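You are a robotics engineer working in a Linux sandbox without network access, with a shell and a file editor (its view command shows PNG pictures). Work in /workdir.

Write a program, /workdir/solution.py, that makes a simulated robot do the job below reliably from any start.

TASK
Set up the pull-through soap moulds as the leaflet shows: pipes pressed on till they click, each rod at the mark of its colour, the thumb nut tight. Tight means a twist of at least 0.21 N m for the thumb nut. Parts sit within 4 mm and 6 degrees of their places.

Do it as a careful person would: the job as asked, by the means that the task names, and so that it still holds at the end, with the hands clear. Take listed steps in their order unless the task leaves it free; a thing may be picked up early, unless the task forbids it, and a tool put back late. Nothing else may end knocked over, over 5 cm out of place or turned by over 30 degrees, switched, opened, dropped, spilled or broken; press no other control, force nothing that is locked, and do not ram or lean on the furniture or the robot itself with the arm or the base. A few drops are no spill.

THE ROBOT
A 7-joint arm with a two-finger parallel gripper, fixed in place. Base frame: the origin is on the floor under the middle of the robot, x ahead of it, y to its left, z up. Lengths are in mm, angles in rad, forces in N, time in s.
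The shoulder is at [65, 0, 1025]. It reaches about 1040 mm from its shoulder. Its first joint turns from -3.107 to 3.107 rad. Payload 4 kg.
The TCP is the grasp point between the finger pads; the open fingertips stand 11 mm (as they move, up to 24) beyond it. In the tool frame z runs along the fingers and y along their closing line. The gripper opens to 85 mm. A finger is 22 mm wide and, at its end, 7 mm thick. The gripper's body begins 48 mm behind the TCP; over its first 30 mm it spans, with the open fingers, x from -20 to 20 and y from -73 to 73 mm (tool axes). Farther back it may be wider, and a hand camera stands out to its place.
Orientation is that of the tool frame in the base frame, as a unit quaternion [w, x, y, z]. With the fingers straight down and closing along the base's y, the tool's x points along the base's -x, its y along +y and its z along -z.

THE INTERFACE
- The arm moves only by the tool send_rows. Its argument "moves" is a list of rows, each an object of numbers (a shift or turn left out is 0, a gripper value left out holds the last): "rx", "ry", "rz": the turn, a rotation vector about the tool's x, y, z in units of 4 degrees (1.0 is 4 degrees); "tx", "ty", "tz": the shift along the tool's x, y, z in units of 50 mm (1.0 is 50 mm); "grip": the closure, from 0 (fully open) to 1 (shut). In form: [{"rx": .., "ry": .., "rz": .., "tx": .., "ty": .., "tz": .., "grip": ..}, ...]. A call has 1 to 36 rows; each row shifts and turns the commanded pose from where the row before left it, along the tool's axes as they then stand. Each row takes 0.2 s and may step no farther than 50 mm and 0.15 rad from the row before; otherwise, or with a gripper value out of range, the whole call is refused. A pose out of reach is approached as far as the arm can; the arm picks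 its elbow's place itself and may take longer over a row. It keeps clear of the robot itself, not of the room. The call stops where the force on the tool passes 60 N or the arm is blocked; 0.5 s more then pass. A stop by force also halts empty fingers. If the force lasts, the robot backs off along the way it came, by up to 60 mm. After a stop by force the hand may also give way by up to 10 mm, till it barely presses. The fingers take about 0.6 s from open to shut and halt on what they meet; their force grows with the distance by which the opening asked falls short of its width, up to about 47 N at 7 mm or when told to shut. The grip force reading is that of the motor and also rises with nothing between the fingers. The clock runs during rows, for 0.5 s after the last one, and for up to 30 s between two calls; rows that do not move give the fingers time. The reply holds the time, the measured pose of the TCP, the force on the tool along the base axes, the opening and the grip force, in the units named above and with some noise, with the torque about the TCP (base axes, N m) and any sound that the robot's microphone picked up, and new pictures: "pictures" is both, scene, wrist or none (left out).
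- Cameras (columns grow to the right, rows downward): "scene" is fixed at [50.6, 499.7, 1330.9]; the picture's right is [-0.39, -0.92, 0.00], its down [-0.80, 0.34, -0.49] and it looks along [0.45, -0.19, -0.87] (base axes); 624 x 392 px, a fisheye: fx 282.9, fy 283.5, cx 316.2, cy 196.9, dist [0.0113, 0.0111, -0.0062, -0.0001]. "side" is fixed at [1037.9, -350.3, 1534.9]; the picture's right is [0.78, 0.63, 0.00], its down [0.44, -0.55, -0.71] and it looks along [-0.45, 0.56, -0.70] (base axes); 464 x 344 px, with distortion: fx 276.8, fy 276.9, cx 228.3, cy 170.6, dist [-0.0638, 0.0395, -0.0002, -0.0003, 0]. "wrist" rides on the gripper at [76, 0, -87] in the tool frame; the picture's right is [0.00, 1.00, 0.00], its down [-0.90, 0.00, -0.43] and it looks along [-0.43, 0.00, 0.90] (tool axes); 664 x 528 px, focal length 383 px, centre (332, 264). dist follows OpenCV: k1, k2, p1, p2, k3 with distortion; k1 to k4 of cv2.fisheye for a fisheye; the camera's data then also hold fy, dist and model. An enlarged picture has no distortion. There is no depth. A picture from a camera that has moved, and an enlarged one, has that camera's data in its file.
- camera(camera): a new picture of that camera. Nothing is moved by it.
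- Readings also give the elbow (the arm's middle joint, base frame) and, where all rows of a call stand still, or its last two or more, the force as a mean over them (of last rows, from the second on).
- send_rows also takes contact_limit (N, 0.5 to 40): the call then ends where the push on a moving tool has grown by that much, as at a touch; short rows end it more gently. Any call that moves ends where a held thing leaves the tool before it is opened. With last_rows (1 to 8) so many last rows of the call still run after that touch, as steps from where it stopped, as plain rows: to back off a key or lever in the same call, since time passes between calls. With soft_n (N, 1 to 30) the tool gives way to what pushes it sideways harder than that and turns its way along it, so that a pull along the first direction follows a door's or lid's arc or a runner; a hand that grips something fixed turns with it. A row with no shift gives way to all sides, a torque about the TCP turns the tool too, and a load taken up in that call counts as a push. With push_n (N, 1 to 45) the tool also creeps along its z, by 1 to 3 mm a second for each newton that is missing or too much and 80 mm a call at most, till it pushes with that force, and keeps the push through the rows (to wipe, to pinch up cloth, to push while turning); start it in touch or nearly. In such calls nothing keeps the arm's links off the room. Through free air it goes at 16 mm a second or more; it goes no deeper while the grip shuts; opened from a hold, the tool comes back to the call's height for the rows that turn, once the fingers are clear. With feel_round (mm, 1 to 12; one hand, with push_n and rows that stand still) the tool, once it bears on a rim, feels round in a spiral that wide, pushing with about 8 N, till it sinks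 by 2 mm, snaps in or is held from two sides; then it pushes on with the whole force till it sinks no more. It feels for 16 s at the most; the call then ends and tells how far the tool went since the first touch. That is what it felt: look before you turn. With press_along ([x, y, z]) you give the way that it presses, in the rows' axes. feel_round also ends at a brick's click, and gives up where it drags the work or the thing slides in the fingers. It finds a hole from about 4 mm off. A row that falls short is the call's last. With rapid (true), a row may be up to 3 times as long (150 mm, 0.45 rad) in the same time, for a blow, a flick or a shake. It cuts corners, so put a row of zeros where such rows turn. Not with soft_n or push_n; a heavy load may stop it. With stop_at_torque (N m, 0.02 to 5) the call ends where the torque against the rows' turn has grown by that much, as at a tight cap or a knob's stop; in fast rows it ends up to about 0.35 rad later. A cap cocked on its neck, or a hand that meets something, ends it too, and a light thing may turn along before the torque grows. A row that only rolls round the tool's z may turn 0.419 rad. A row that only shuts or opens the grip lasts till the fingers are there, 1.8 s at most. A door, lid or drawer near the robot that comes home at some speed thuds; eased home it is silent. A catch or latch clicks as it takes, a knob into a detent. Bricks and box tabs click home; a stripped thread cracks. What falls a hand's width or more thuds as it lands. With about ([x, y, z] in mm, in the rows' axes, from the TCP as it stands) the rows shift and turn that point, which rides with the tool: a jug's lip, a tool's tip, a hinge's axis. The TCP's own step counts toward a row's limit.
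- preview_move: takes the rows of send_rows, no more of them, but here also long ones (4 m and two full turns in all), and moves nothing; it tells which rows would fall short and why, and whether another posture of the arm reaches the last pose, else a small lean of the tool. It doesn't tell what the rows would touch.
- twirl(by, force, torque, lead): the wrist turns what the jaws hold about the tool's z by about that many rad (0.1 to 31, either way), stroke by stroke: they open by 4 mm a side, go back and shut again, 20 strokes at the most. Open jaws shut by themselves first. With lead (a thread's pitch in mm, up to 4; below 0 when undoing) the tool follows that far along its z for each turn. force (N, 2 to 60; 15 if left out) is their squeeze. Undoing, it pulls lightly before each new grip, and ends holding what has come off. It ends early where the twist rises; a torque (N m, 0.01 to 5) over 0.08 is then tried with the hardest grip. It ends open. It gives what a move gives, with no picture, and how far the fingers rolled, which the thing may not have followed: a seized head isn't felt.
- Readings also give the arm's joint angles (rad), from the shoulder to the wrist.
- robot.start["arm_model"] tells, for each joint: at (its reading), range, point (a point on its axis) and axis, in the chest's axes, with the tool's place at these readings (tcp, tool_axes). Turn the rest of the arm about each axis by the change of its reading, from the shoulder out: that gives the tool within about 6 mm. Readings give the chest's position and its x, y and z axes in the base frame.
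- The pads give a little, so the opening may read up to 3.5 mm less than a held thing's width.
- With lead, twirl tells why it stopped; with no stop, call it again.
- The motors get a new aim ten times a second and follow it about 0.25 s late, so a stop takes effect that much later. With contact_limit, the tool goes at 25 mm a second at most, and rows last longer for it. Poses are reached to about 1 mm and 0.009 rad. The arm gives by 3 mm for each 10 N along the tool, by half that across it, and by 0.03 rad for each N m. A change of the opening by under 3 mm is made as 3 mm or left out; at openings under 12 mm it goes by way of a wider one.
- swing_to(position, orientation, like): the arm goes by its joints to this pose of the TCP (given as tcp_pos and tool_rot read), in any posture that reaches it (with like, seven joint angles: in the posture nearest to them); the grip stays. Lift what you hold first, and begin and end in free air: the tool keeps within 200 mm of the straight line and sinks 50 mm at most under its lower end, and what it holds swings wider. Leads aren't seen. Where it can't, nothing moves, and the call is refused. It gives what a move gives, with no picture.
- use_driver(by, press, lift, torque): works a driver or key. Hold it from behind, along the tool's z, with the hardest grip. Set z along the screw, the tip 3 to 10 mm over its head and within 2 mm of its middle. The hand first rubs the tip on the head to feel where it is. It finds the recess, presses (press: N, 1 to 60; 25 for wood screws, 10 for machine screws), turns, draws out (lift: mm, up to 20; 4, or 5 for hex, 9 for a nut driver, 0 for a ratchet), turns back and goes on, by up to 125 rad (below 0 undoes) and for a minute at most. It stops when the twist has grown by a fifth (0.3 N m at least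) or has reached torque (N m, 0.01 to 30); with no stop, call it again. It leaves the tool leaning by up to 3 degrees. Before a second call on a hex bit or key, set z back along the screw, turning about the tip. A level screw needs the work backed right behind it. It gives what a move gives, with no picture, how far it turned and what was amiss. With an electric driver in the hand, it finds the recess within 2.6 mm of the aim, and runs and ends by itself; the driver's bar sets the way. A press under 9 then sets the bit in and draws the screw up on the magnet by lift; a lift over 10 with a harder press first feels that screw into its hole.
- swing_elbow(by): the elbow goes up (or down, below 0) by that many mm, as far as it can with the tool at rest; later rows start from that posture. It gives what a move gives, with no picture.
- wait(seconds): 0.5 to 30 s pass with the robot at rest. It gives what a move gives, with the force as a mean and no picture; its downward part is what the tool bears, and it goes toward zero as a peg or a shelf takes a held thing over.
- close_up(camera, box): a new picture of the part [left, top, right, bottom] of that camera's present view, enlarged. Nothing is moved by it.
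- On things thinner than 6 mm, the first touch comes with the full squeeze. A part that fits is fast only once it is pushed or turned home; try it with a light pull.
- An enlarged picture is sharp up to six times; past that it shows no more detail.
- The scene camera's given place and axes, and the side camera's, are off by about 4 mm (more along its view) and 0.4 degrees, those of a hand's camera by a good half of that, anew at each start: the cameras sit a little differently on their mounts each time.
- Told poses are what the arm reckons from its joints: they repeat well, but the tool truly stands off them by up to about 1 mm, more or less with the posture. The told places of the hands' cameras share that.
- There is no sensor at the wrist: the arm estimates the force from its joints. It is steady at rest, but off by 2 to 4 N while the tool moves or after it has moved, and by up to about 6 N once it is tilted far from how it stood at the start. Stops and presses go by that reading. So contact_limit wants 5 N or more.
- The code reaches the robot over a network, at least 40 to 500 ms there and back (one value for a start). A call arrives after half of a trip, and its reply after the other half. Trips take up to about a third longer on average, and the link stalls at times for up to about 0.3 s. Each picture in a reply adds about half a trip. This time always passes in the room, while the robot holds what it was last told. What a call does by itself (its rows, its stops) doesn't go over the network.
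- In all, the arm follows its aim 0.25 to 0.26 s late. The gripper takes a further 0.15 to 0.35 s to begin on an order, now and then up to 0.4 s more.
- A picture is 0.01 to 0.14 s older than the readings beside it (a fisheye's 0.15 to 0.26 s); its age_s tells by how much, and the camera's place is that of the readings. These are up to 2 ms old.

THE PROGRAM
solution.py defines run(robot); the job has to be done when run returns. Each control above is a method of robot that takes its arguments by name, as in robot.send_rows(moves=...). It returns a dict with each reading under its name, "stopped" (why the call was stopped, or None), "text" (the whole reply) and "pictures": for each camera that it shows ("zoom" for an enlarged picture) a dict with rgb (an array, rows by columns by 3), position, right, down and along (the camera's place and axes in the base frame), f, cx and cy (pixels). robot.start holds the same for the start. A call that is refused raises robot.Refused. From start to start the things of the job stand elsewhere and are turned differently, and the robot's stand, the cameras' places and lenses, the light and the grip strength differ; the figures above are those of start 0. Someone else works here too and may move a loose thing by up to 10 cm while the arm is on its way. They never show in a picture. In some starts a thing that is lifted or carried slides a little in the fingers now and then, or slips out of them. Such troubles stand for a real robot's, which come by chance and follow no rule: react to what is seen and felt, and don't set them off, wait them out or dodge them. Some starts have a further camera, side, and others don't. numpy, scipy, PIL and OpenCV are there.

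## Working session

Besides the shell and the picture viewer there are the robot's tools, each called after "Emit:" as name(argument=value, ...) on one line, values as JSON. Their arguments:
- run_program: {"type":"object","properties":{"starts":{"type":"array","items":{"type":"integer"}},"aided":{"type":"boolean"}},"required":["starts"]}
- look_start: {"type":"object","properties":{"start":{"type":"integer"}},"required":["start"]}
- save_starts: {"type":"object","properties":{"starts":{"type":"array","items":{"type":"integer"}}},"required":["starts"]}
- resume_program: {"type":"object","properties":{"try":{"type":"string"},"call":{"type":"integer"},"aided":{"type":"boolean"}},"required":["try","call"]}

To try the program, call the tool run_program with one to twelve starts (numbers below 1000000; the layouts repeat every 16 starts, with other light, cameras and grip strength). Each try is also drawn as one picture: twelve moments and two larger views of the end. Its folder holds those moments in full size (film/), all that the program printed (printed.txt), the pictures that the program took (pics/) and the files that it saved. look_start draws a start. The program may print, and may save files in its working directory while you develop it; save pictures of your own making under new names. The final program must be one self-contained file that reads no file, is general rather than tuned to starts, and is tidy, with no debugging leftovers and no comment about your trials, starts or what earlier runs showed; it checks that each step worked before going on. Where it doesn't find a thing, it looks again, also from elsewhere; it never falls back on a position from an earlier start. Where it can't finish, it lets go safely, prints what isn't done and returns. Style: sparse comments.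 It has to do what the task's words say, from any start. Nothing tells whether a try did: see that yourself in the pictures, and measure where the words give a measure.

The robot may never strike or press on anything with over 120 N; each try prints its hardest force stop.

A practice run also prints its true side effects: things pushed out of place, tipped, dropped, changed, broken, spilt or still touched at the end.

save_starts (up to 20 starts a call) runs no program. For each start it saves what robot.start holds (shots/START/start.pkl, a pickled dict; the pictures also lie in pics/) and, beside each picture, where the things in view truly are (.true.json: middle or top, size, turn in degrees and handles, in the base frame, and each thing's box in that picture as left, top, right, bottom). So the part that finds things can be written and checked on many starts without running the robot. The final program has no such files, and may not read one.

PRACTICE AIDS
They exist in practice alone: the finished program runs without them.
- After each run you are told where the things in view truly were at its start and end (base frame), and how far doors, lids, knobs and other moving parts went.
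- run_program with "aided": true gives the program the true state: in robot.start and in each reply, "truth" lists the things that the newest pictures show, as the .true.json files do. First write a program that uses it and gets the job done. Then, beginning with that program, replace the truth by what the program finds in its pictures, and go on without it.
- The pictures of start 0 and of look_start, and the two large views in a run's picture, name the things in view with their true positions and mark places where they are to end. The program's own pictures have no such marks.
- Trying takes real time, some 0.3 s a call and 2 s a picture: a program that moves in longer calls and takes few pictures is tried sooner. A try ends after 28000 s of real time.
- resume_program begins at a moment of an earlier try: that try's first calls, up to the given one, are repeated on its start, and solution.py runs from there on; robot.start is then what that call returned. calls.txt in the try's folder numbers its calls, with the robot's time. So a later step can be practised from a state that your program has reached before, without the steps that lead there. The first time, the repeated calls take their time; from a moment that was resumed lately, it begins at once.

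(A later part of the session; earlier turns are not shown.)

```bash
cd /workdir; ls; cat mk.sh; wc -l src/*; cat src/d_eyes.py
```

```text
c1.py
data
dev.py
devlib.py
dv.py
e1.py
e2.py
e3.py
e4.py
e5.py
ed.py
g1.py
g2.py
g3.py
g4.py
geo.py
lab.py
lg.sh
mk.sh
mont.py
o1.txt
o2.txt
par.sh
pics
runs
shots
solution.py
src
src_old1
src_old2
src_old3
st.py
start0
sv.py
t1.py
t10.py
t11.py
t12.py
t13.py
t14.py
t15.py
t16.py
t2.py
t3.py
t4.py
t5.py
t6.py
t7.py
t8.py
t9.py
t9d.py
truth_util.py
u1.py
u10.py
u11.py
u2.py
u3.py
u4.py
u5.py
u6.py
u7.py
u8.py
u9.py
v
#!/bin/bash
# mk.sh [extra files]: concatenates src/*.py and the extras into solution.py
cd /workdir; cat src/*.py "$@" > solution.py
  240 src/a_shapes.py
  328 src/b_arm.py
  392 src/c_vision.py
  253 src/d_eyes.py
  168 src/e_plan.py
  353 src/f_job.py
 1734 total


# ---------------------------------------------------------------- looking

DOUBTFUL, SURE, CERTAIN, PLAIN = 0.3, 0.47, 0.58, 0.66
SWEEPS = ((500, 26, 20), (560, 40, 30), (380, 15, 10))


def marks_match(frame, marks, views):
    return sum(hue_share(views, apply(frame @ spin("z", a), MARK_POINTS), (c,)) for a, c in zip(THIRDS, marks))


class Eyes:
    """Takes pictures with the hand camera and keeps the room up to date."""

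    def __init__(self, arm):
        self.arm, self.room, self.lens = arm, arm.room, Lens()
        picture = arm.robot.camera(camera="wrist")["pictures"]["wrist"]
        self.mount = inv(arm.tool) @ camera_of(picture)
        self.focal, self.size = picture["f"], np.array(picture["rgb"].shape[1::-1])
        self.marks = None

    def look(self, points=None):
        """A picture, enlarged round the points if there are any."""
        arm, size = self.arm, self.size
        if points is None:
            picture = arm.robot.camera(camera="wrist")["pictures"]["wrist"]
        else:
            local = apply(inv(arm.tool @ self.mount @ self.lens.error), points)
            pixels = local[:, :2] / np.maximum(local[:, 2:], 1) * self.focal + size / 2
            low, high = np.clip(pixels.min(0) - 25, 0, size), np.clip(pixels.max(0) + 25, 0, size)
            half = size * max(((high - low) / size).max(), 0.3) / 2
            middle = np.clip((low + high) / 2, half, size - half)
            frame = np.r_[middle - half, middle + half].round().astype(int).tolist()
            picture = arm.robot.close_up(camera="wrist", box=frame)["pictures"]["zoom"]
        view = View(picture, arm.tool, arm.opening, self.lens)
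        for thing in (self.room.leaflet, arm.held):
            if thing and not thing.lost:
                view.cover(thing.cloud())
        return view

    def face(self, point, away, lean, roll=0):
        """Aims the camera at the point, past what the hand holds, as nearly as the arm can; tells whether it could."""
        arm = self.arm
        sight = self.mount @ spin("y", 0.42 if arm.held else 0)
        options = itertools.product((0, -30, 30, -60, 60), (0, 12, -12, 24), (0, -35, 35), (0, 15, -15, 30))
        for turn, more, rolled, nearer in sorted(options, key=lambda o: norm(np.divide(o, (30, 12, 35, 13)))):
            tool = hand_pose(point, bearing(point) + np.radians(turn), lean + more, roll + rolled)
            tool = shift(*(point - apply(tool @ sight, UP * away * (1 - nearer / 100)))) @ tool
            if self.room.posture(tool) is not None and arm.passable([tool], self.room.obstacles([arm.held]), 25):
                try:
                    arm.hover(tool)
                    arm.go(tool)
                    return True
                except NoWay:
                    continue
        return False

    def look_round(self, point, away):
        """Slanting views of the point from three sides."""
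        return [self.look() for lean, roll in ((0, 0), (30, 80), (30, -80)) if self.face(point, away, lean, roll)]

    def sweep(self, radius, lean, first):
        """Pictures along an arc, to both sides as far as the bench goes."""
        foot = np.r_[SHOULDER[:2], self.room.level]
        views = []
        for start, step in ((first, 20), (first - 20, -20)):
            for azimuth in range(start, 111 if step > 0 else -91, step):
                if not self.face(foot + radius * heading(np.radians(azimuth)), 490, lean):
                    continue
                views.append(self.look())
                ahead = np.outer(np.arange(250, 900, 20), heading(np.radians(azimuth + step))).reshape(-1, 3)
                if azimuth * step > 0 and hue_share(views, foot + ahead, ("wood",)) < 0.05:
                    break
        return views

    def place(self, thing, frame, views):
        """Notes where a thing is; what is fitted to the stand goes with the stand."""
        if thing is self.room.stand and self.marks:
            turns = [frame @ spin("z", a) for a in THIRDS]
            frame = max(turns, key=lambda f: marks_match(f, self.marks, views)) if thing.lost else frame
            frame = shift(z=self.room.level - frame[2, 3]) @ frame
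            for part in self.room.parts:
                if part.fitted:
                    part.frame = frame @ inv(thing.frame) @ part.frame
        thing.frame, thing.lost = frame, False

    def find(self, like, views, spots, hints=()):
        """Searches the views for the lost things of that sort; those in doubt get a closer look."""
        room = self.room
        lost = [t for t in (room.stand, room.leaflet, *room.parts) if t.lost and t.name == like.name]
        if not room.stand.lost:
            spots = np.vstack([spots, spots[norm((spots - room.stand.middle)[:, :2], axis=1) < 95] + 20 * UP])
        for _ in range(2):
            seen = len(views)
            for match in search(like.kind, like.colour, views, spots, room.things, len(lost), hints) if lost else ():
                if DOUBTFUL < match.score < CERTAIN and like.kind in WIDTHS:
                    closer = self.look_round(match.middle, 360)
                    views += closer
                    fit(match, closer, room.things)
                    match.score = merit_of(match, closer, room.things)
                if match.score > SURE:
                    self.place(lost.pop(0), match.frame, views)
            if len(views) == seen:
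                break

    def survey(self):
        room = self.room
        views = []
        for sweep in SWEEPS:
            views += self.sweep(*sweep)
            room.spots = bench_spots(views, room.level)
            self.find(room.leaflet, views, room.spots[::3])
            if not room.leaflet.lost:
                for view in views:
                    view.cover(room.leaflet.cloud())
            self.find(room.stand, views, room.spots)
            if room.stand.lost:
                continue
            if not self.marks:
                self.map_bench(views)
                room.unknown = room.unknown if room.leaflet.lost else 170.0
                self.calibrate(views)
            self.map_bench(views)
            for part in {t.name: t for t in room.parts}.values():
                self.find(part, views, room.spots)
            if not any(t.lost for t in (room.leaflet, *room.parts)):
                break
        if room.stand.lost:
            raise GivenUp("the stand is not in sight")
        room.unknown = 0.0

    def map_bench(self, views):
        """Bare wood, flat things, and a wall at either end of the bench."""
        room = self.room
        room.spots[:, 2] = room.level
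        spots = room.spots[(room.spots[:, :2] % 8 == 0).all(1)]
        room.bare = spots[hue_share(views, spots[:, None], ("wood",)) > 0.5]
        room.flats = np.array([box(x - 7, x + 7, y - 7, y + 7, z - 20, z + height)
                               for height, hue in ((BOARD, "blue"), (22, "purple"))
                               for x, y, z in spots[hue_share(views, spots[:, None], (hue,)) > 0.6]]).reshape(-1, 8)
        ends = cv2.boxPoints(cv2.minAreaRect(spots[:, :2].astype(np.float32)))
        sides = sorted(zip(ends, np.roll(ends, 1, 0)), key=lambda side: norm(side[0] - side[1]))[:2]
        middles = np.mean(sides, 1)
        inward = unit(middles[::-1] - middles)
        room.walls = np.c_[inward, (inward * middles).sum(1)]

    def calibrate(self, views):
        """Fits the camera's true place on the hand to the stand seen from all round, and reads its marks."""
        stand = self.room.stand
        views = views[:]
        for lean, roll in ((0, -110), (25, -90), (25, 0), (40, 0), (25, 90), (0, 110)):
            if self.face(stand.middle + UP * 20, 370, lean, roll):
                views.append(self.look(stand.cloud()))
        results = []
        for depth in (0, -5, 5):
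            self.lens.error = shift(z=depth)
            trial = stand.at(shift(z=-depth) @ stand.frame)
            support, _ = refine(trial, views, slack=FLAT, reaches=(6, 5, 4, 3, 2, 1.5, 1, 1), lens=self.lens)
            results.append((support, trial.frame, self.lens.error))
        _, stand.frame, self.lens.error = max(results, key=lambda r: r[0])
        self.room.level = stand.frame[2, 3]
        self.marks = max(itertools.permutations(COLOURS), key=lambda marks: marks_match(stand.frame, marks, views))

    def recognise(self, thing, frame, views, slack):
        """The thing as the views show it near that frame, if they do; within the slack if that will do."""
        others = self.room.others(thing)
        trial = thing.at(levelled(frame) if tilt(frame) < 4 else frame)
        count = fit(trial, views, others, slack)
        if thing.kind != "stand":
            free = thing.at(frame)
            free_count = fit(free, views, others)
            if trial.score < 0.9 * free.score:
                trial, count = free, free_count
        if count > 25 and trial.score > (SURE if hue_match(trial, views, others) > 0.4 else PLAIN):
            return trial

    def confirm(self, thing):
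        """Measures afresh where the thing is. One that doesn't show counts as lost, unless just found there."""
        views = [self.look()]
        seen = self.recognise(thing, thing.frame, views, SLIDING)
        trusted, thing.steady = thing.steady, False
        if seen:
            self.place(thing, seen.frame, views)
        elif not trusted:
            thing.lost = True
            raise Trouble(f"the {thing.name} is not where it was")

    def has_left(self, thing, view):
        """Whether the view plainly shows the thing's place without it."""
        others, eye = self.room.others(thing), view.camera[:3, 3]
        in_view = len(view.visible(thing, others)[0]) / len(outline(thing.kind, thing.frame, eye)[0])
        if in_view < (0.3 if thing.kind == "stand" else 0.6) or norm(thing.middle - eye) > 520:
            return False
        trial = thing.at(thing.frame)
        refine(trial, [view], others, FLAT)
        return trial.score * (0.5 + hue_match(trial, [view], others)) < 0.5

    def review(self, things):
        """Marks those of the things as lost that the camera sees to have been moved."""
        view = self.look()
        moved = [t for t in things if not t.steady and self.has_left(t, view)]
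        for thing in moved[:1] if self.room.stand in moved else moved:
            thing.lost = True
        if moved:
            raise Trouble(f"the {moved[0].name} is not where it was")

    def seek(self, thing, hints, thorough):
        """Looks for a lost thing, first about its last place and then all over the bench."""
        room, before = self.room, thing.middle
        last = np.r_[before[:2], room.level]
        room.unknown = max(LENGTHS[t.kind] for t in (room.stand, *room.parts) if t.lost) + 20
        try:
            views = self.look_round(last + UP * (90 if hints else 30), 440) if thing.frame[2, 3] else []
            if views:
                self.find(thing, views, room.spots[norm(room.spots - last, axis=1) < 250], [thing.frame, *hints])
            for sweep in SWEEPS if thorough else SWEEPS[:1]:
                if thing.lost:
                    views += self.sweep(*sweep)
                    self.find(thing, views, room.spots)
        finally:
            room.unknown = 0.0
        thing.sought = thing.lost
        thing.steady = norm(thing.middle - before) < 5

    def in_fingers(self):
        """Measures how the held thing sits in the hand; tells whether it could be made out."""
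        arm, thing = self.arm, self.arm.held
        view = self.look(thing.cloud())
        pads = shift(z=fingertip(arm.opening) - 8)
        slack, others = (6, 0.5, 6, 1, 10, 1), self.room.others(thing)

        def tried(in_hand, thorough):
            trial = thing.at(arm.tool @ in_hand)
            if thorough:
                fit(trial, [view], others, slack, arm.tool @ pads)
            else:
                refine(trial, [view], others, slack, arm.tool @ pads, (4, 2))
            return trial

        best = tried(arm.in_hand, True)
        for xs, zs, angles, enough in (([0], [0], (-12, -6, 6, 12), 0.8),
                                       ((-5, 0, 5), (-4, 3, 10), range(-30, 31, 6), 0.6)):
            if best.score < enough:
                slid = [tried(pads @ shift(x, 0, z) @ spin("y", np.radians(a)) @ inv(pads) @ arm.in_hand, False)
                        for x in xs for z in zs for a in angles]
                slid = sorted(slid, key=lambda t: -t.score)[:len(xs) + 1]
                rival = max((tried(inv(arm.tool) @ t.frame, True) for t in slid), key=lambda t: t.score)
                best = rival if rival.score > 1.03 * best.score else best
        thing.score = best.score
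        if best.score > SURE:
            arm.in_hand, thing.frame = inv(arm.tool) @ best.frame, best.frame
        return best.score > SURE
```

```bash
cd /workdir; cat src/a_shapes.py src/b_arm.py
```

```text
"""Sets up the pull-through soap moulds: bungs, pipes, rods, yoke, thumb nut.

Lengths are in mm. A pose is a 4x4 matrix. A part's frame has its origin in the
middle of its underside and z along its axis, as it stands in the finished mould.
"""
import contextlib
import functools
import itertools
from dataclasses import dataclass

import cv2
import numpy as np
from numpy.linalg import inv, norm
from scipy.spatial.transform import Rotation

UP = np.array([0.0, 0.0, 1.0])
THIRDS = np.radians([0, 120, 240])
COLOURS = ("brown", "pink", "green")

BENCH_GUESS = 740.0
BOARD = 8.0
STAND_TOP, SOCKET_FLOOR, SOCKET_RING = 24.0, 18.0, 58.0
SHOULDER_Z, STUD_TOP, PITCH = 155.0, 183.0, 1.25


class Trouble(Exception):
    """A step did not work out."""


class NoWay(Trouble):
    """The arm cannot get to a pose."""


class Slipped(Trouble):
    """The held thing has left the fingers."""


class GivenUp(Exception):
    """The job cannot be finished."""


# ---------------------------------------------------------------- poses

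def pose(turn=None, at=(0, 0, 0)):
    out = np.eye(4)
    if turn is not None:
        out[:3, :3] = turn
    out[:3, 3] = at
    return out


def shift(x=0.0, y=0.0, z=0.0):
    return pose(at=(x, y, z))


def spin(axis, angle):
    i, j = {"x": (1, 2), "y": (2, 0), "z": (0, 1)}[axis]
    out = np.eye(4)
    out[i, i] = out[j, j] = np.cos(angle)
    out[j, i], out[i, j] = np.sin(angle), -np.sin(angle)
    return out


def apply(frame, points):
    return np.asarray(points, float) @ frame[:3, :3].T + frame[:3, 3]


def unit(v):
    return v / (norm(v, axis=-1, keepdims=True) + 1e-12)


def heading(angle):
    return np.stack([np.cos(angle), np.sin(angle), np.zeros_like(angle)], -1)


def rotvec(turn):
    return Rotation.from_matrix(turn).as_rotvec()


def turn_of(vector):
    return Rotation.from_rotvec(vector).as_matrix()


def blend(a, b, share):
    turn = a[:3, :3] @ turn_of(share * rotvec(a[:3, :3].T @ b[:3, :3]))
    return pose(turn, a[:3, 3] + share * (b[:3, 3] - a[:3, 3]))


def tilt(frame):
    return np.degrees(np.arccos(np.clip(frame[2, 2], -1, 1)))


def levelled(frame):
    """The frame turned the shortest way till its z points up."""
    axis = unit(np.cross(frame[:3, 2], UP))
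    return pose(turn_of(axis * np.radians(tilt(frame))) @ frame[:3, :3], frame[:3, 3])


def squared(frame):
    """The frame turned about its z till its y lies level."""
    return frame @ spin("z", np.arctan2(frame[2, 1], frame[2, 0]))


# ---------------------------------------------------------------- solids

def cylinder(radius, z0, z1, x=0.0, y=0.0):
    """A solid: middle, half sizes, turn about z, and whether it is round."""
    return [x, y, (z0 + z1) / 2, radius, radius, (z1 - z0) / 2, 0, 1]


def box(x0, x1, y0, y1, z0, z1, angle=0.0):
    middle = apply(spin("z", angle), [(x0 + x1) / 2, (y0 + y1) / 2, (z0 + z1) / 2])
    return [*middle, abs(x1 - x0) / 2, abs(y1 - y0) / 2, abs(z1 - z0) / 2, angle, 0]


def in_axes_of(solids, v):
    c, s = np.cos(solids[:, 6]), np.sin(solids[:, 6])
    return v[..., 0] * c + v[..., 1] * s, v[..., 1] * c - v[..., 0] * s, v[..., 2] + 0 * c


def distance(solids, points):
    """The least signed distance of the points from the solids."""
    if not len(points):
        return np.inf
    x, y, z = in_axes_of(solids, points[:, None] - solids[:, :3])
    is_round = solids[:, 7] > 0
    gaps = np.stack([np.where(is_round, np.hypot(x, y), abs(x)) - solids[:, 3],
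                     np.where(is_round, -1e3, abs(y) - solids[:, 4]), abs(z) - solids[:, 5]])
    return float((norm(np.maximum(gaps, 0), axis=0) + np.minimum(gaps.max(0), 0)).min())


def shadowed(solids, points, eye, inset=0.5):
    """Which points the solids hide from the eye."""
    start = in_axes_of(solids, points[:, None] - solids[:, :3])
    way = [w + 1e-9 for w in in_axes_of(solids, (eye - points)[:, None])]
    half = solids[:, 3:6].T - inset
    ends = np.sort([[(k * h - s) / w for s, w, h in zip(start, way, half)] for k in (-1, 1)], 0)
    enter, leave = ends[0].max(0), ends[1].min(0)
    a, b = way[0] ** 2 + way[1] ** 2, start[0] * way[0] + start[1] * way[1]
    root = np.sqrt(np.maximum(b * b - a * (start[0] ** 2 + start[1] ** 2 - half[0] ** 2), 0))
    is_round = solids[:, 7] > 0
    enter = np.where(is_round, np.maximum(enter, (-b - root) / a), enter)
    leave = np.where(is_round, np.minimum(leave, (-b + root) / a), leave)
    return (np.maximum(enter, 0) < np.minimum(leave, 1)).any(1)


def skin(solids, step=8.0):
    """Points spread over the surfaces of the solids."""
    out = []
    for *middle, hx, hy, hz, angle, is_round in solids:
        xs, ys, zs = (np.linspace(-h, h, int(2 * h / step) + 2) for h in (hx, hy, hz))
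        grid = np.stack(np.meshgrid(xs, ys, zs), -1).reshape(-1, 3)
        if is_round:
            ring = hx * heading(np.linspace(0, 2 * np.pi, int(8 * hx / step) + 5)[:-1])
            caps = grid[(abs(grid[:, 2]) == hz) & (norm(grid[:, :2], axis=1) < hx)]
            grid = np.vstack([caps] + [ring + UP * z for z in zs])
        else:
            grid = grid[(abs(grid) == (hx, hy, hz)).any(1)]
        out.append(apply(shift(*middle) @ spin("z", angle), grid))
    return np.vstack(out)


SOLIDS = {kind: np.array(solids, float) for kind, solids in {
    "stand": [cylinder(106, 0, SOCKET_FLOOR), cylinder(8, SOCKET_FLOOR, SHOULDER_Z),
              cylinder(4, SHOULDER_Z, STUD_TOP), cylinder(106, SOCKET_FLOOR, STAND_TOP)],
    "bung": [cylinder(28, 0, 18), cylinder(24.7, 18, 27), cylinder(22, 27, 30)],
    "pipe": [cylinder(28, 0, 120)],
    "rod": [cylinder(24, 0, 4), cylinder(2.5, 4, 104), cylinder(6, 104, 145), cylinder(3, 145, 149)],
    "yoke": [box(0, 92, -12, 12, 0, 12, a) for a in THIRDS],
    "nut": [cylinder(9, 0, 7), cylinder(16, 7, 20)],
    "leaflet": [box(-210, 210, 0.577 * z - 6, 190, z, z + 33) for z in range(0, 264, 33)],
}.items()}
SKINS = {kind: skin(solids, 24 if kind == "leaflet" else 8) for kind, solids in SOLIDS.items()}

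WIDTHS = {"bung": 56.0, "pipe": 56.0, "rod": 12.0, "yoke": 24.0, "nut": 33.0}
STEM = 5.0
LENGTHS = {kind: points[:, 2].max() for kind, points in SKINS.items()}


@dataclass(eq=False)
class Thing:
    kind: str
    frame: np.ndarray
    colour: str = ""
    fitted: tuple = ()
    lost: bool = False
    sought: bool = False
    steady: bool = False
    clicked: bool = False
    score: float = 0.0
    failures: int = 0

    @property
    def name(self):
        return f"{self.colour} {self.kind}".strip()

    @property
    def middle(self):
        return apply(self.frame, UP * (30 if self.kind == "stand" else LENGTHS[self.kind] / 2))

    def at(self, frame):
        return Thing(self.kind, frame, self.colour)

    def cloud(self):
        return apply(self.frame, SKINS[self.kind])


# ---------------------------------------------------------------- the hand

FULL_OPEN = 85.0


def fingertip(opening):
    """How far the fingertips stand beyond the TCP."""
    return np.sqrt(57.15 ** 2 - (opening / 2 - 6) ** 2) - 32.6


@functools.cache
def hand_solids(opening):
    y, tip = opening / 2, fingertip(opening)
    solids = []
    for side in (-1, 1):
        solids += [box(-11, 11, side * y, side * (y + 8), tip - 14, tip),
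                   box(-11, 11, side * y, side * (y + 14), tip - 38, tip - 14),
                   box(-16, 16, side * (y - 3), side * (y + 26), tip - 50, tip - 38),
                   box(-20, 20, side * (y * 0.6 - 3), side * (y * 0.6 + 48), tip - 64, tip - 50)]
    solids += [box(-20, 20, -63 - y / 4, 63 + y / 4, -92, -48), cylinder(38, -310, -92),
               box(-54, -33, -20, 20, -120, -80), box(35, 98, -22, 22, -122, -76),
               box(30, 75, -47, 47, -160, -132)]
    return np.array(solids, float)


@functools.cache
def hand_corners(opening):
    return [skin(solid[None], 1e3) for solid in hand_solids(opening)]


def hand_points(tool, opening, load=None):
    """The corners of the hand, and the skin of a load (kind, pose in the hand)."""
    return apply(tool, np.vstack(hand_corners(opening) + ([apply(load[1], SKINS[load[0]])] if load else [])))


# ---------------------------------------------------------------- kinematics

SHOULDER = np.array([60.0, 0.0, 1025.0])
UPPER_ARM, FOREARM, HAND = 420.8, 314.3, 309.5
REACH = 724.0
OVER_ALL = 205.0
JOINT_ROOM = np.array([2.9, 2.05, 2.9, 2.42, 2.9, 1.93, 2.85])
DRAWN_UP = np.array([0.0, 0.0, 1.3])
SWIVELS = np.array([0, -0.2, 0.2, -0.4, 0.4, -0.6, 0.6, -0.8, 0.8])
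OWN_BODY = np.array([cylinder(25, 700, 1500, -60, 170), box(-50, 25, 100, 240, 1475, 1535),
                     box(-120, 160, -130, 220, 600, 745)], float)
OWN_COLUMN = np.array([cylinder(55, 740, 1090, *SHOULDER[:2])], float)


def bearing(point):
    return np.arctan2(point[1] - SHOULDER[1], point[0] - SHOULDER[0])


def radius_of(point):
    return norm(np.asarray(point)[:2] - SHOULDER[:2])


def forward(q):
    """The tool's pose, and points along the arm from the shoulder to the TCP."""
    upper = shift(*SHOULDER) @ spin("z", q[0]) @ spin("y", q[1]) @ shift(z=UPPER_ARM)
    lower = upper @ spin("z", -q[2]) @ spin("y", q[3]) @ shift(z=FOREARM)
    tool = lower @ spin("z", -q[4]) @ spin("y", q[5]) @ spin("z", np.pi - q[6]) @ shift(z=HAND)
    joints = [SHOULDER, upper[:3, 3], lower[:3, 3], tool[:3, 3]]
    return tool, np.vstack([np.linspace(a, b, 7) for a, b in zip(joints, joints[1:])])


def pieces(start, end):
    """Postures that cut a swing into pieces which keep near their straight lines, as the robot demands."""
    path = np.array([forward(q)[0][:3, 3] for q in np.linspace(start, end, 9)])
    sag = min(path[0, 2], path[-1, 2]) - path[:, 2].min()
    if sag < 30 and norm(path - np.linspace(path[0], path[-1], 9), axis=1).max() < 170:
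        return [end]
    half = (start + end) / 2
    return pieces(start, half) + pieces(half, end)


def detour(first, last, number):
    """Postures to pass: none at first, then with the arm more and more drawn up, then scattered ones too."""
    share = (0, 0.2, 0.45, 1)[number] if number < 4 else number % 3 / 2
    stops = np.array([first, last])
    stops[:, 1:4] += share * (DRAWN_UP - stops[:, 1:4])
    if number > 3:
        stops += np.random.default_rng(number).normal(size=7) * (0.15, 0.3, 0.4, 0.3, 0.4, 0.4, 0)
    return [first, *stops, last] if number else [first, last]


def roll_pitch_roll(m):
    first = np.arctan2(m[1, 2], m[0, 2])
    for a in (first, first - np.copysign(np.pi, first)):
        rest = spin("z", -a)[:3, :3] @ m[:3, :3]
        yield a, np.arctan2(rest[0, 2], rest[2, 2]), np.arctan2(rest[1, 0], rest[1, 1])


def postures(tool):
    """Joint angles that reach the pose, those with the elbow highest first."""
    wrist = tool[:3, 3] - HAND * tool[:3, 2] - SHOULDER
    span = norm(wrist)
    if not 280 < span < REACH:
        return
    elbow = np.arccos((span ** 2 - UPPER_ARM ** 2 - FOREARM ** 2) / (2 * UPPER_ARM * FOREARM))
    pitch = (np.arctan2(norm(wrist[:2]), wrist[2])
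             - np.arctan2(FOREARM * np.sin(elbow), UPPER_ARM + FOREARM * np.cos(elbow)))
    upright = spin("z", np.arctan2(wrist[1], wrist[0])) @ spin("y", pitch)
    for swivel in SWIVELS:
        upper = pose(turn_of(wrist / span * swivel)) @ upright
        a, b, c = min(roll_pitch_roll(upper), key=lambda e: abs(e[2]))
        rest = (upper @ spin("y", elbow))[:3, :3].T @ tool[:3, :3] * (-1, -1, 1)
        for d, e, f in sorted(roll_pitch_roll(rest), key=lambda e: abs(e[0])):
            q = np.array([a, b, -c, elbow, -d, e, -f])
            if (abs(q) < JOINT_ROOM).all() and abs(e) > 0.2 and abs(d) < 2.2:
                yield q


def within_reach(tool):
    """The pose, drawn level towards the robot as far as its reach asks."""
    wrist = tool[:3, 3] - HAND * tool[:3, 2] - SHOULDER
    room = np.sqrt(max((REACH - 4) ** 2 - wrist[2] ** 2, 0))
    return shift(*(-unit(wrist[:2]) * max(norm(wrist[:2]) - room, 0))) @ tool


def hand_pose(at, azimuth, lean, roll=0.0):
    """Fingers down and leaning outward; with no roll the camera is on the outer side."""
    return (shift(*at) @ spin("z", azimuth) @ spin("y", -np.radians(lean))
            @ spin("z", np.radians(roll)) @ spin("x", np.pi))


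# ---------------------------------------------------------------- the room

PARTS = [("yoke", "", 1), ("bung", "", 3), *(("rod", c, 1) for c in COLOURS), ("nut", "", 1), ("pipe", "", 3)]


class Room:
    """What stands on and around the bench; up to the height `unknown` there may be more."""

    def __init__(self):
        self.level = BENCH_GUESS
        self.unknown = 280.0
        self.stand, self.leaflet = (Thing(kind, np.eye(4), lost=True) for kind in ("stand", "leaflet"))
        self.parts = [Thing(kind, np.eye(4), colour, lost=True)
                      for kind, colour, count in PARTS for _ in range(count)]
        self.bare = self.spots = np.zeros((0, 3))
        self.walls = np.zeros((0, 3))  # inward normal and offset
        self.flats = np.zeros((0, 8))

    @property
    def things(self):
        """All whose place is known."""
        return [t for t in (self.stand, self.leaflet, *self.parts) if not (t.lost or t.fitted and self.stand.lost)]

    def others(self, thing):
        return [t for t in self.things if t is not thing]

    def obstacles(self, but=()):
        return np.vstack([np.zeros((0, 3))] + [t.cloud() for t in self.things if t not in but])

    def wall_room(self, points):
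        return (points[:, :2] @ self.walls[:, :2].T - self.walls[:, 2]).min(initial=np.inf)

    def allows(self, q):
        """Whether the arm keeps clear of the robot itself and of the walls."""
        spine = forward(q)[1]
        return (distance(OWN_BODY[:2], spine) > 80 and distance(OWN_BODY[2:], spine) > 40
                and distance(OWN_COLUMN, spine[14:]) > 75 and self.wall_room(spine[:19]) > 65)

    def postures(self, tool):
        return filter(self.allows, postures(tool))

    def posture(self, tool):
        return next(self.postures(tool), None)

    def clearance(self, tool, opening, cloud, load=None):
        """How far the hand, and a load (kind, pose in the hand), keep from the cloud and the walls."""
        local = apply(inv(tool), cloud)
        local = local[(abs(local - (20, 0, -60)) < (190, 150, 280)).all(1)]
        gap = distance(hand_solids(opening), local[(abs(local - (20, 0, -140)) < (115, 110, 200)).all(1)])
        if load:
            gap = min(gap, distance(SOLIDS[load[0]], apply(inv(load[1]), local)))
        return min(gap, self.wall_room(hand_points(tool, opening, load)))

    def headroom(self, tool, opening, load=None):
        return hand_points(tool, opening, load)[:, 2].min() - self.level - self.unknown

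    def tip_room(self, tool, opening, but):
        """How far the corners of the hand keep from the bench and all that is on it."""
        points = hand_points(tool, opening)
        gaps = [points[:, 2].min() - self.level]
        near = self.flats[norm(self.flats[:, :2] - tool[:2, 3], axis=1) < 130]
        if len(near):
            gaps.append(distance(near, points[points[:, 2] < self.level + 30]))
        return min(gaps + [distance(SOLIDS[t.kind], apply(inv(t.frame), points))
                           for t in self.things if t is not but and norm(t.middle - tool[:3, 3]) < 260])

    def free_places(self, radius, thing):
        """Handy places on bare wood with that much room round them, the best first."""
        def cells(points):
            return tuple((points[:, :2] // 8).astype(int).clip(-200, 199).T + 200)

        def room_within(points, but=np.zeros((0, 3))):
            inside = np.zeros((400, 400), np.uint8)
            inside[cells(points)] = 1
            inside[cells(but)] = 0
            return 8 * cv2.distanceTransform(inside, cv2.DIST_L2, 5)[cells(self.bare)] - 6

        space, inland = room_within(self.bare, self.obstacles(but=[thing])), room_within(self.spots)
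        reach = norm((self.bare - SHOULDER)[:, :2], axis=1)
        merit = (np.minimum(space, radius + 40) + 0.25 * np.minimum(inland, 170)
                 - 0.3 * np.maximum(abs(reach - 470) - 110, 0) - 0.07 * norm(self.bare - thing.middle, axis=1))
        places = []
        for k in np.argsort(-merit):
            if space[k] > radius and len(places) < 9 and all(norm(self.bare[k] - p) > 70 for p in places):
                places.append(self.bare[k])
        return places


# ---------------------------------------------------------------- the arm

class Arm:
    """Moves the robot, and keeps track of its aim and of what it holds."""

    def __init__(self, robot, room):
        self.robot, self.room = robot, room
        self.held, self.in_hand, self.heard = None, None, ""
        self.note(robot.start)
        self.aim = self.tool.copy()

    def note(self, reply):
        w, x, y, z = reply["tool_rot"]
        self.tool = pose(Rotation.from_quat([x, y, z, w]).as_matrix(), reply["tcp_pos"])
        self.joints = np.array(reply["joint angles"])
        self.opening = reply["grip_width"]
        self.force = np.array(reply["wrist_force"])
        self.torque = np.array(reply["wrist_torque"])
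        self.reply = reply
        self.heard += str(reply.get("heard", ""))
        if self.held:
            thing = self.held
            thing.frame = self.tool @ self.in_hand
            if "left the tool" in (reply["stopped"] or "") or self.opening < 1:
                self.aim, self.held, thing.lost = self.tool.copy(), None, True
                raise Slipped(f"the {thing.name} has slipped out of the fingers")
        return reply

    @property
    def load(self):
        return (self.held.kind, self.in_hand) if self.held else None

    def rows(self, moves, **options):
        return self.note(self.robot.send_rows(moves=moves, pictures="none", **options))

    def line(self, goal, step=30.0, **options):
        """Goes straight to the pose; tells whether it got there."""
        start = self.aim
        way, turn = goal[:3, 3] - start[:3, 3], rotvec(start[:3, :3].T @ goal[:3, :3])
        count = int(np.clip(np.ceil(max(norm(way) / step, norm(turn) / 0.1)), 1, 36))
        keys = ("tx", "ty", "tz", "rx", "ry", "rz")
        moves = []
        for k in range(count):
            along = blend(start, goal, k / count)[:3, :3].T @ way / 50
            moves.append(dict(zip(keys, (np.r_[along, np.degrees(turn) / 4] / count).tolist())))
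        reply = self.rows(moves, **options)
        if "out of reach" in reply["text"]:
            self.aim = self.tool.copy()
            return False
        if reply["stopped"]:
            share = (self.tool[:3, 3] - start[:3, 3]) @ way / (way @ way + 1e-9)
            self.aim = blend(start, goal, share) if norm(way) > 1 else self.tool.copy()
            return False
        self.aim = goal
        return True

    def push(self, force, seconds=2.4, **options):
        reply = self.rows([{}] * int(seconds / 0.2), push_n=force, **options)
        self.aim = self.tool.copy()
        return reply

    def twirl(self, by, torque):
        """Turns what is between the fingers; tells whether the twist has reached the torque."""
        reply = self.note(self.robot.twirl(by=by, force=15, torque=torque, lead=float(np.copysign(PITCH, by))))
        self.aim = self.tool.copy()
        return "torque asked for" in (reply["stopped"] or "")

    def grip(self, opening):
        closure = float(np.clip(1 - opening / FULL_OPEN, 0, 1))
        return self.rows([{"grip": closure}])

    def swing(self, goal, q, splits=2):
        """Goes by the joints; in halves where the whole would tip a held thing too far."""
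        x, y, z, w = Rotation.from_matrix(goal[:3, :3]).as_quat().tolist()
        try:
            reply = self.robot.swing_to(position=goal[:3, 3].tolist(), orientation=[w, x, y, z],
                                        like=q.tolist())
        except self.robot.Refused:
            half = (self.joints + q) / 2
            return (splits > 0 and self.swing(forward(half)[0], half, splits - 1)
                    and self.swing(goal, q, splits - 1))
        self.note(reply)
        self.aim = self.tool.copy() if reply["stopped"] else goal
        if reply["stopped"]:
            raise Trouble(f"the arm was stopped on its way: {reply['stopped']}")
        return True

    def passable(self, tools, cloud, margin):
        room = self.room
        return all(room.headroom(t, self.opening, self.load) > margin
                   and room.clearance(t, self.opening, cloud, self.load) > margin for t in tools)

    def swing_is_clear(self, start, end, cloud, margin):
        qs = np.linspace(start, end, int(abs(end - start).max() / 0.07) + 3)
        return ((abs(end) < JOINT_ROOM).all() and all(self.room.allows(q) for q in qs[2:])
                and self.passable((forward(q)[0] for q in qs), cloud, margin))

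    def summit(self, low, height, cloud, margin):
        """A pose that high over the bench, with room round it and a clear way down to the low one."""
        room = self.room
        top = shift(z=max(height - room.unknown - room.headroom(low, self.opening, self.load), 0)) @ low
        for aside, turn in [(0, 0), *itertools.product((35, 80), np.radians([0, 60, -60, 120, -120, 180]))]:
            high = within_reach(shift(*-aside * heading(bearing(low[:3, 3]) + turn)) @ top)
            if self.passable([high], cloud, margin + 2) and room.posture(high) is not None:
                gaps = [room.clearance(blend(low, high, s), self.opening, cloud, self.load)
                        for s in np.linspace(0, 1, 12)]
                if min(gaps) > min(3, gaps[0] - 1):
                    return high

    def routes(self, goal):
        """Ways to above the pose, low with a load and else over everything: (lift, postures, end)."""
        cloud = self.room.obstacles(but=[self.held])

        @functools.cache
        def legs(height, margin):
            lift, above = (self.summit(t, height, cloud, margin) for t in (self.aim, goal))
            if lift is None or above is None:
                return []
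            first = min(self.room.postures(lift), key=lambda q: norm(q - self.joints))
            first = first if norm(lift - self.aim) > 1 else self.joints
            return [(lift, first, last, above) for last in itertools.islice(self.room.postures(above), 3)]

        levels = [(height, 18) for height in (OVER_ALL, OVER_ALL + 40, OVER_ALL + 90, 160, 110, 60, 20)]
        if self.held:
            levels = [(height, 30) for height in (55, 95, 135, 175)] + levels
        for number, (height, margin) in itertools.product(range(18), levels):
            for lift, first, last, above in legs(height, margin):
                swings = list(itertools.pairwise(detour(first, last, number)))
                if all(self.swing_is_clear(*ends, cloud, margin) for ends in swings):
                    yield lift, np.array([q for ends in swings for q in pieces(*ends)]), above

    def hover(self, goal):
        """Goes through free air to where the pose lies clear below."""
        for _ in range(2):
            for lift, stops, above in itertools.islice(self.routes(goal), 4):
                if norm(lift - self.aim) > 1 and not self.line(lift):
                    break
                if abs(stops - self.joints).max() < 0.15 and self.line(above):
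                    return
                poses = [forward(q)[0] for q in stops[:-1]] + [above]
                if all(self.swing(t, q) for t, q in zip(poses, stops)):
                    return
        raise NoWay("found no way for the arm")

    def go(self, goal, step=30.0):
        if norm(goal - self.aim) > 0.01 and not self.line(goal, step):
            raise NoWay("the arm fell short of its aim")
```

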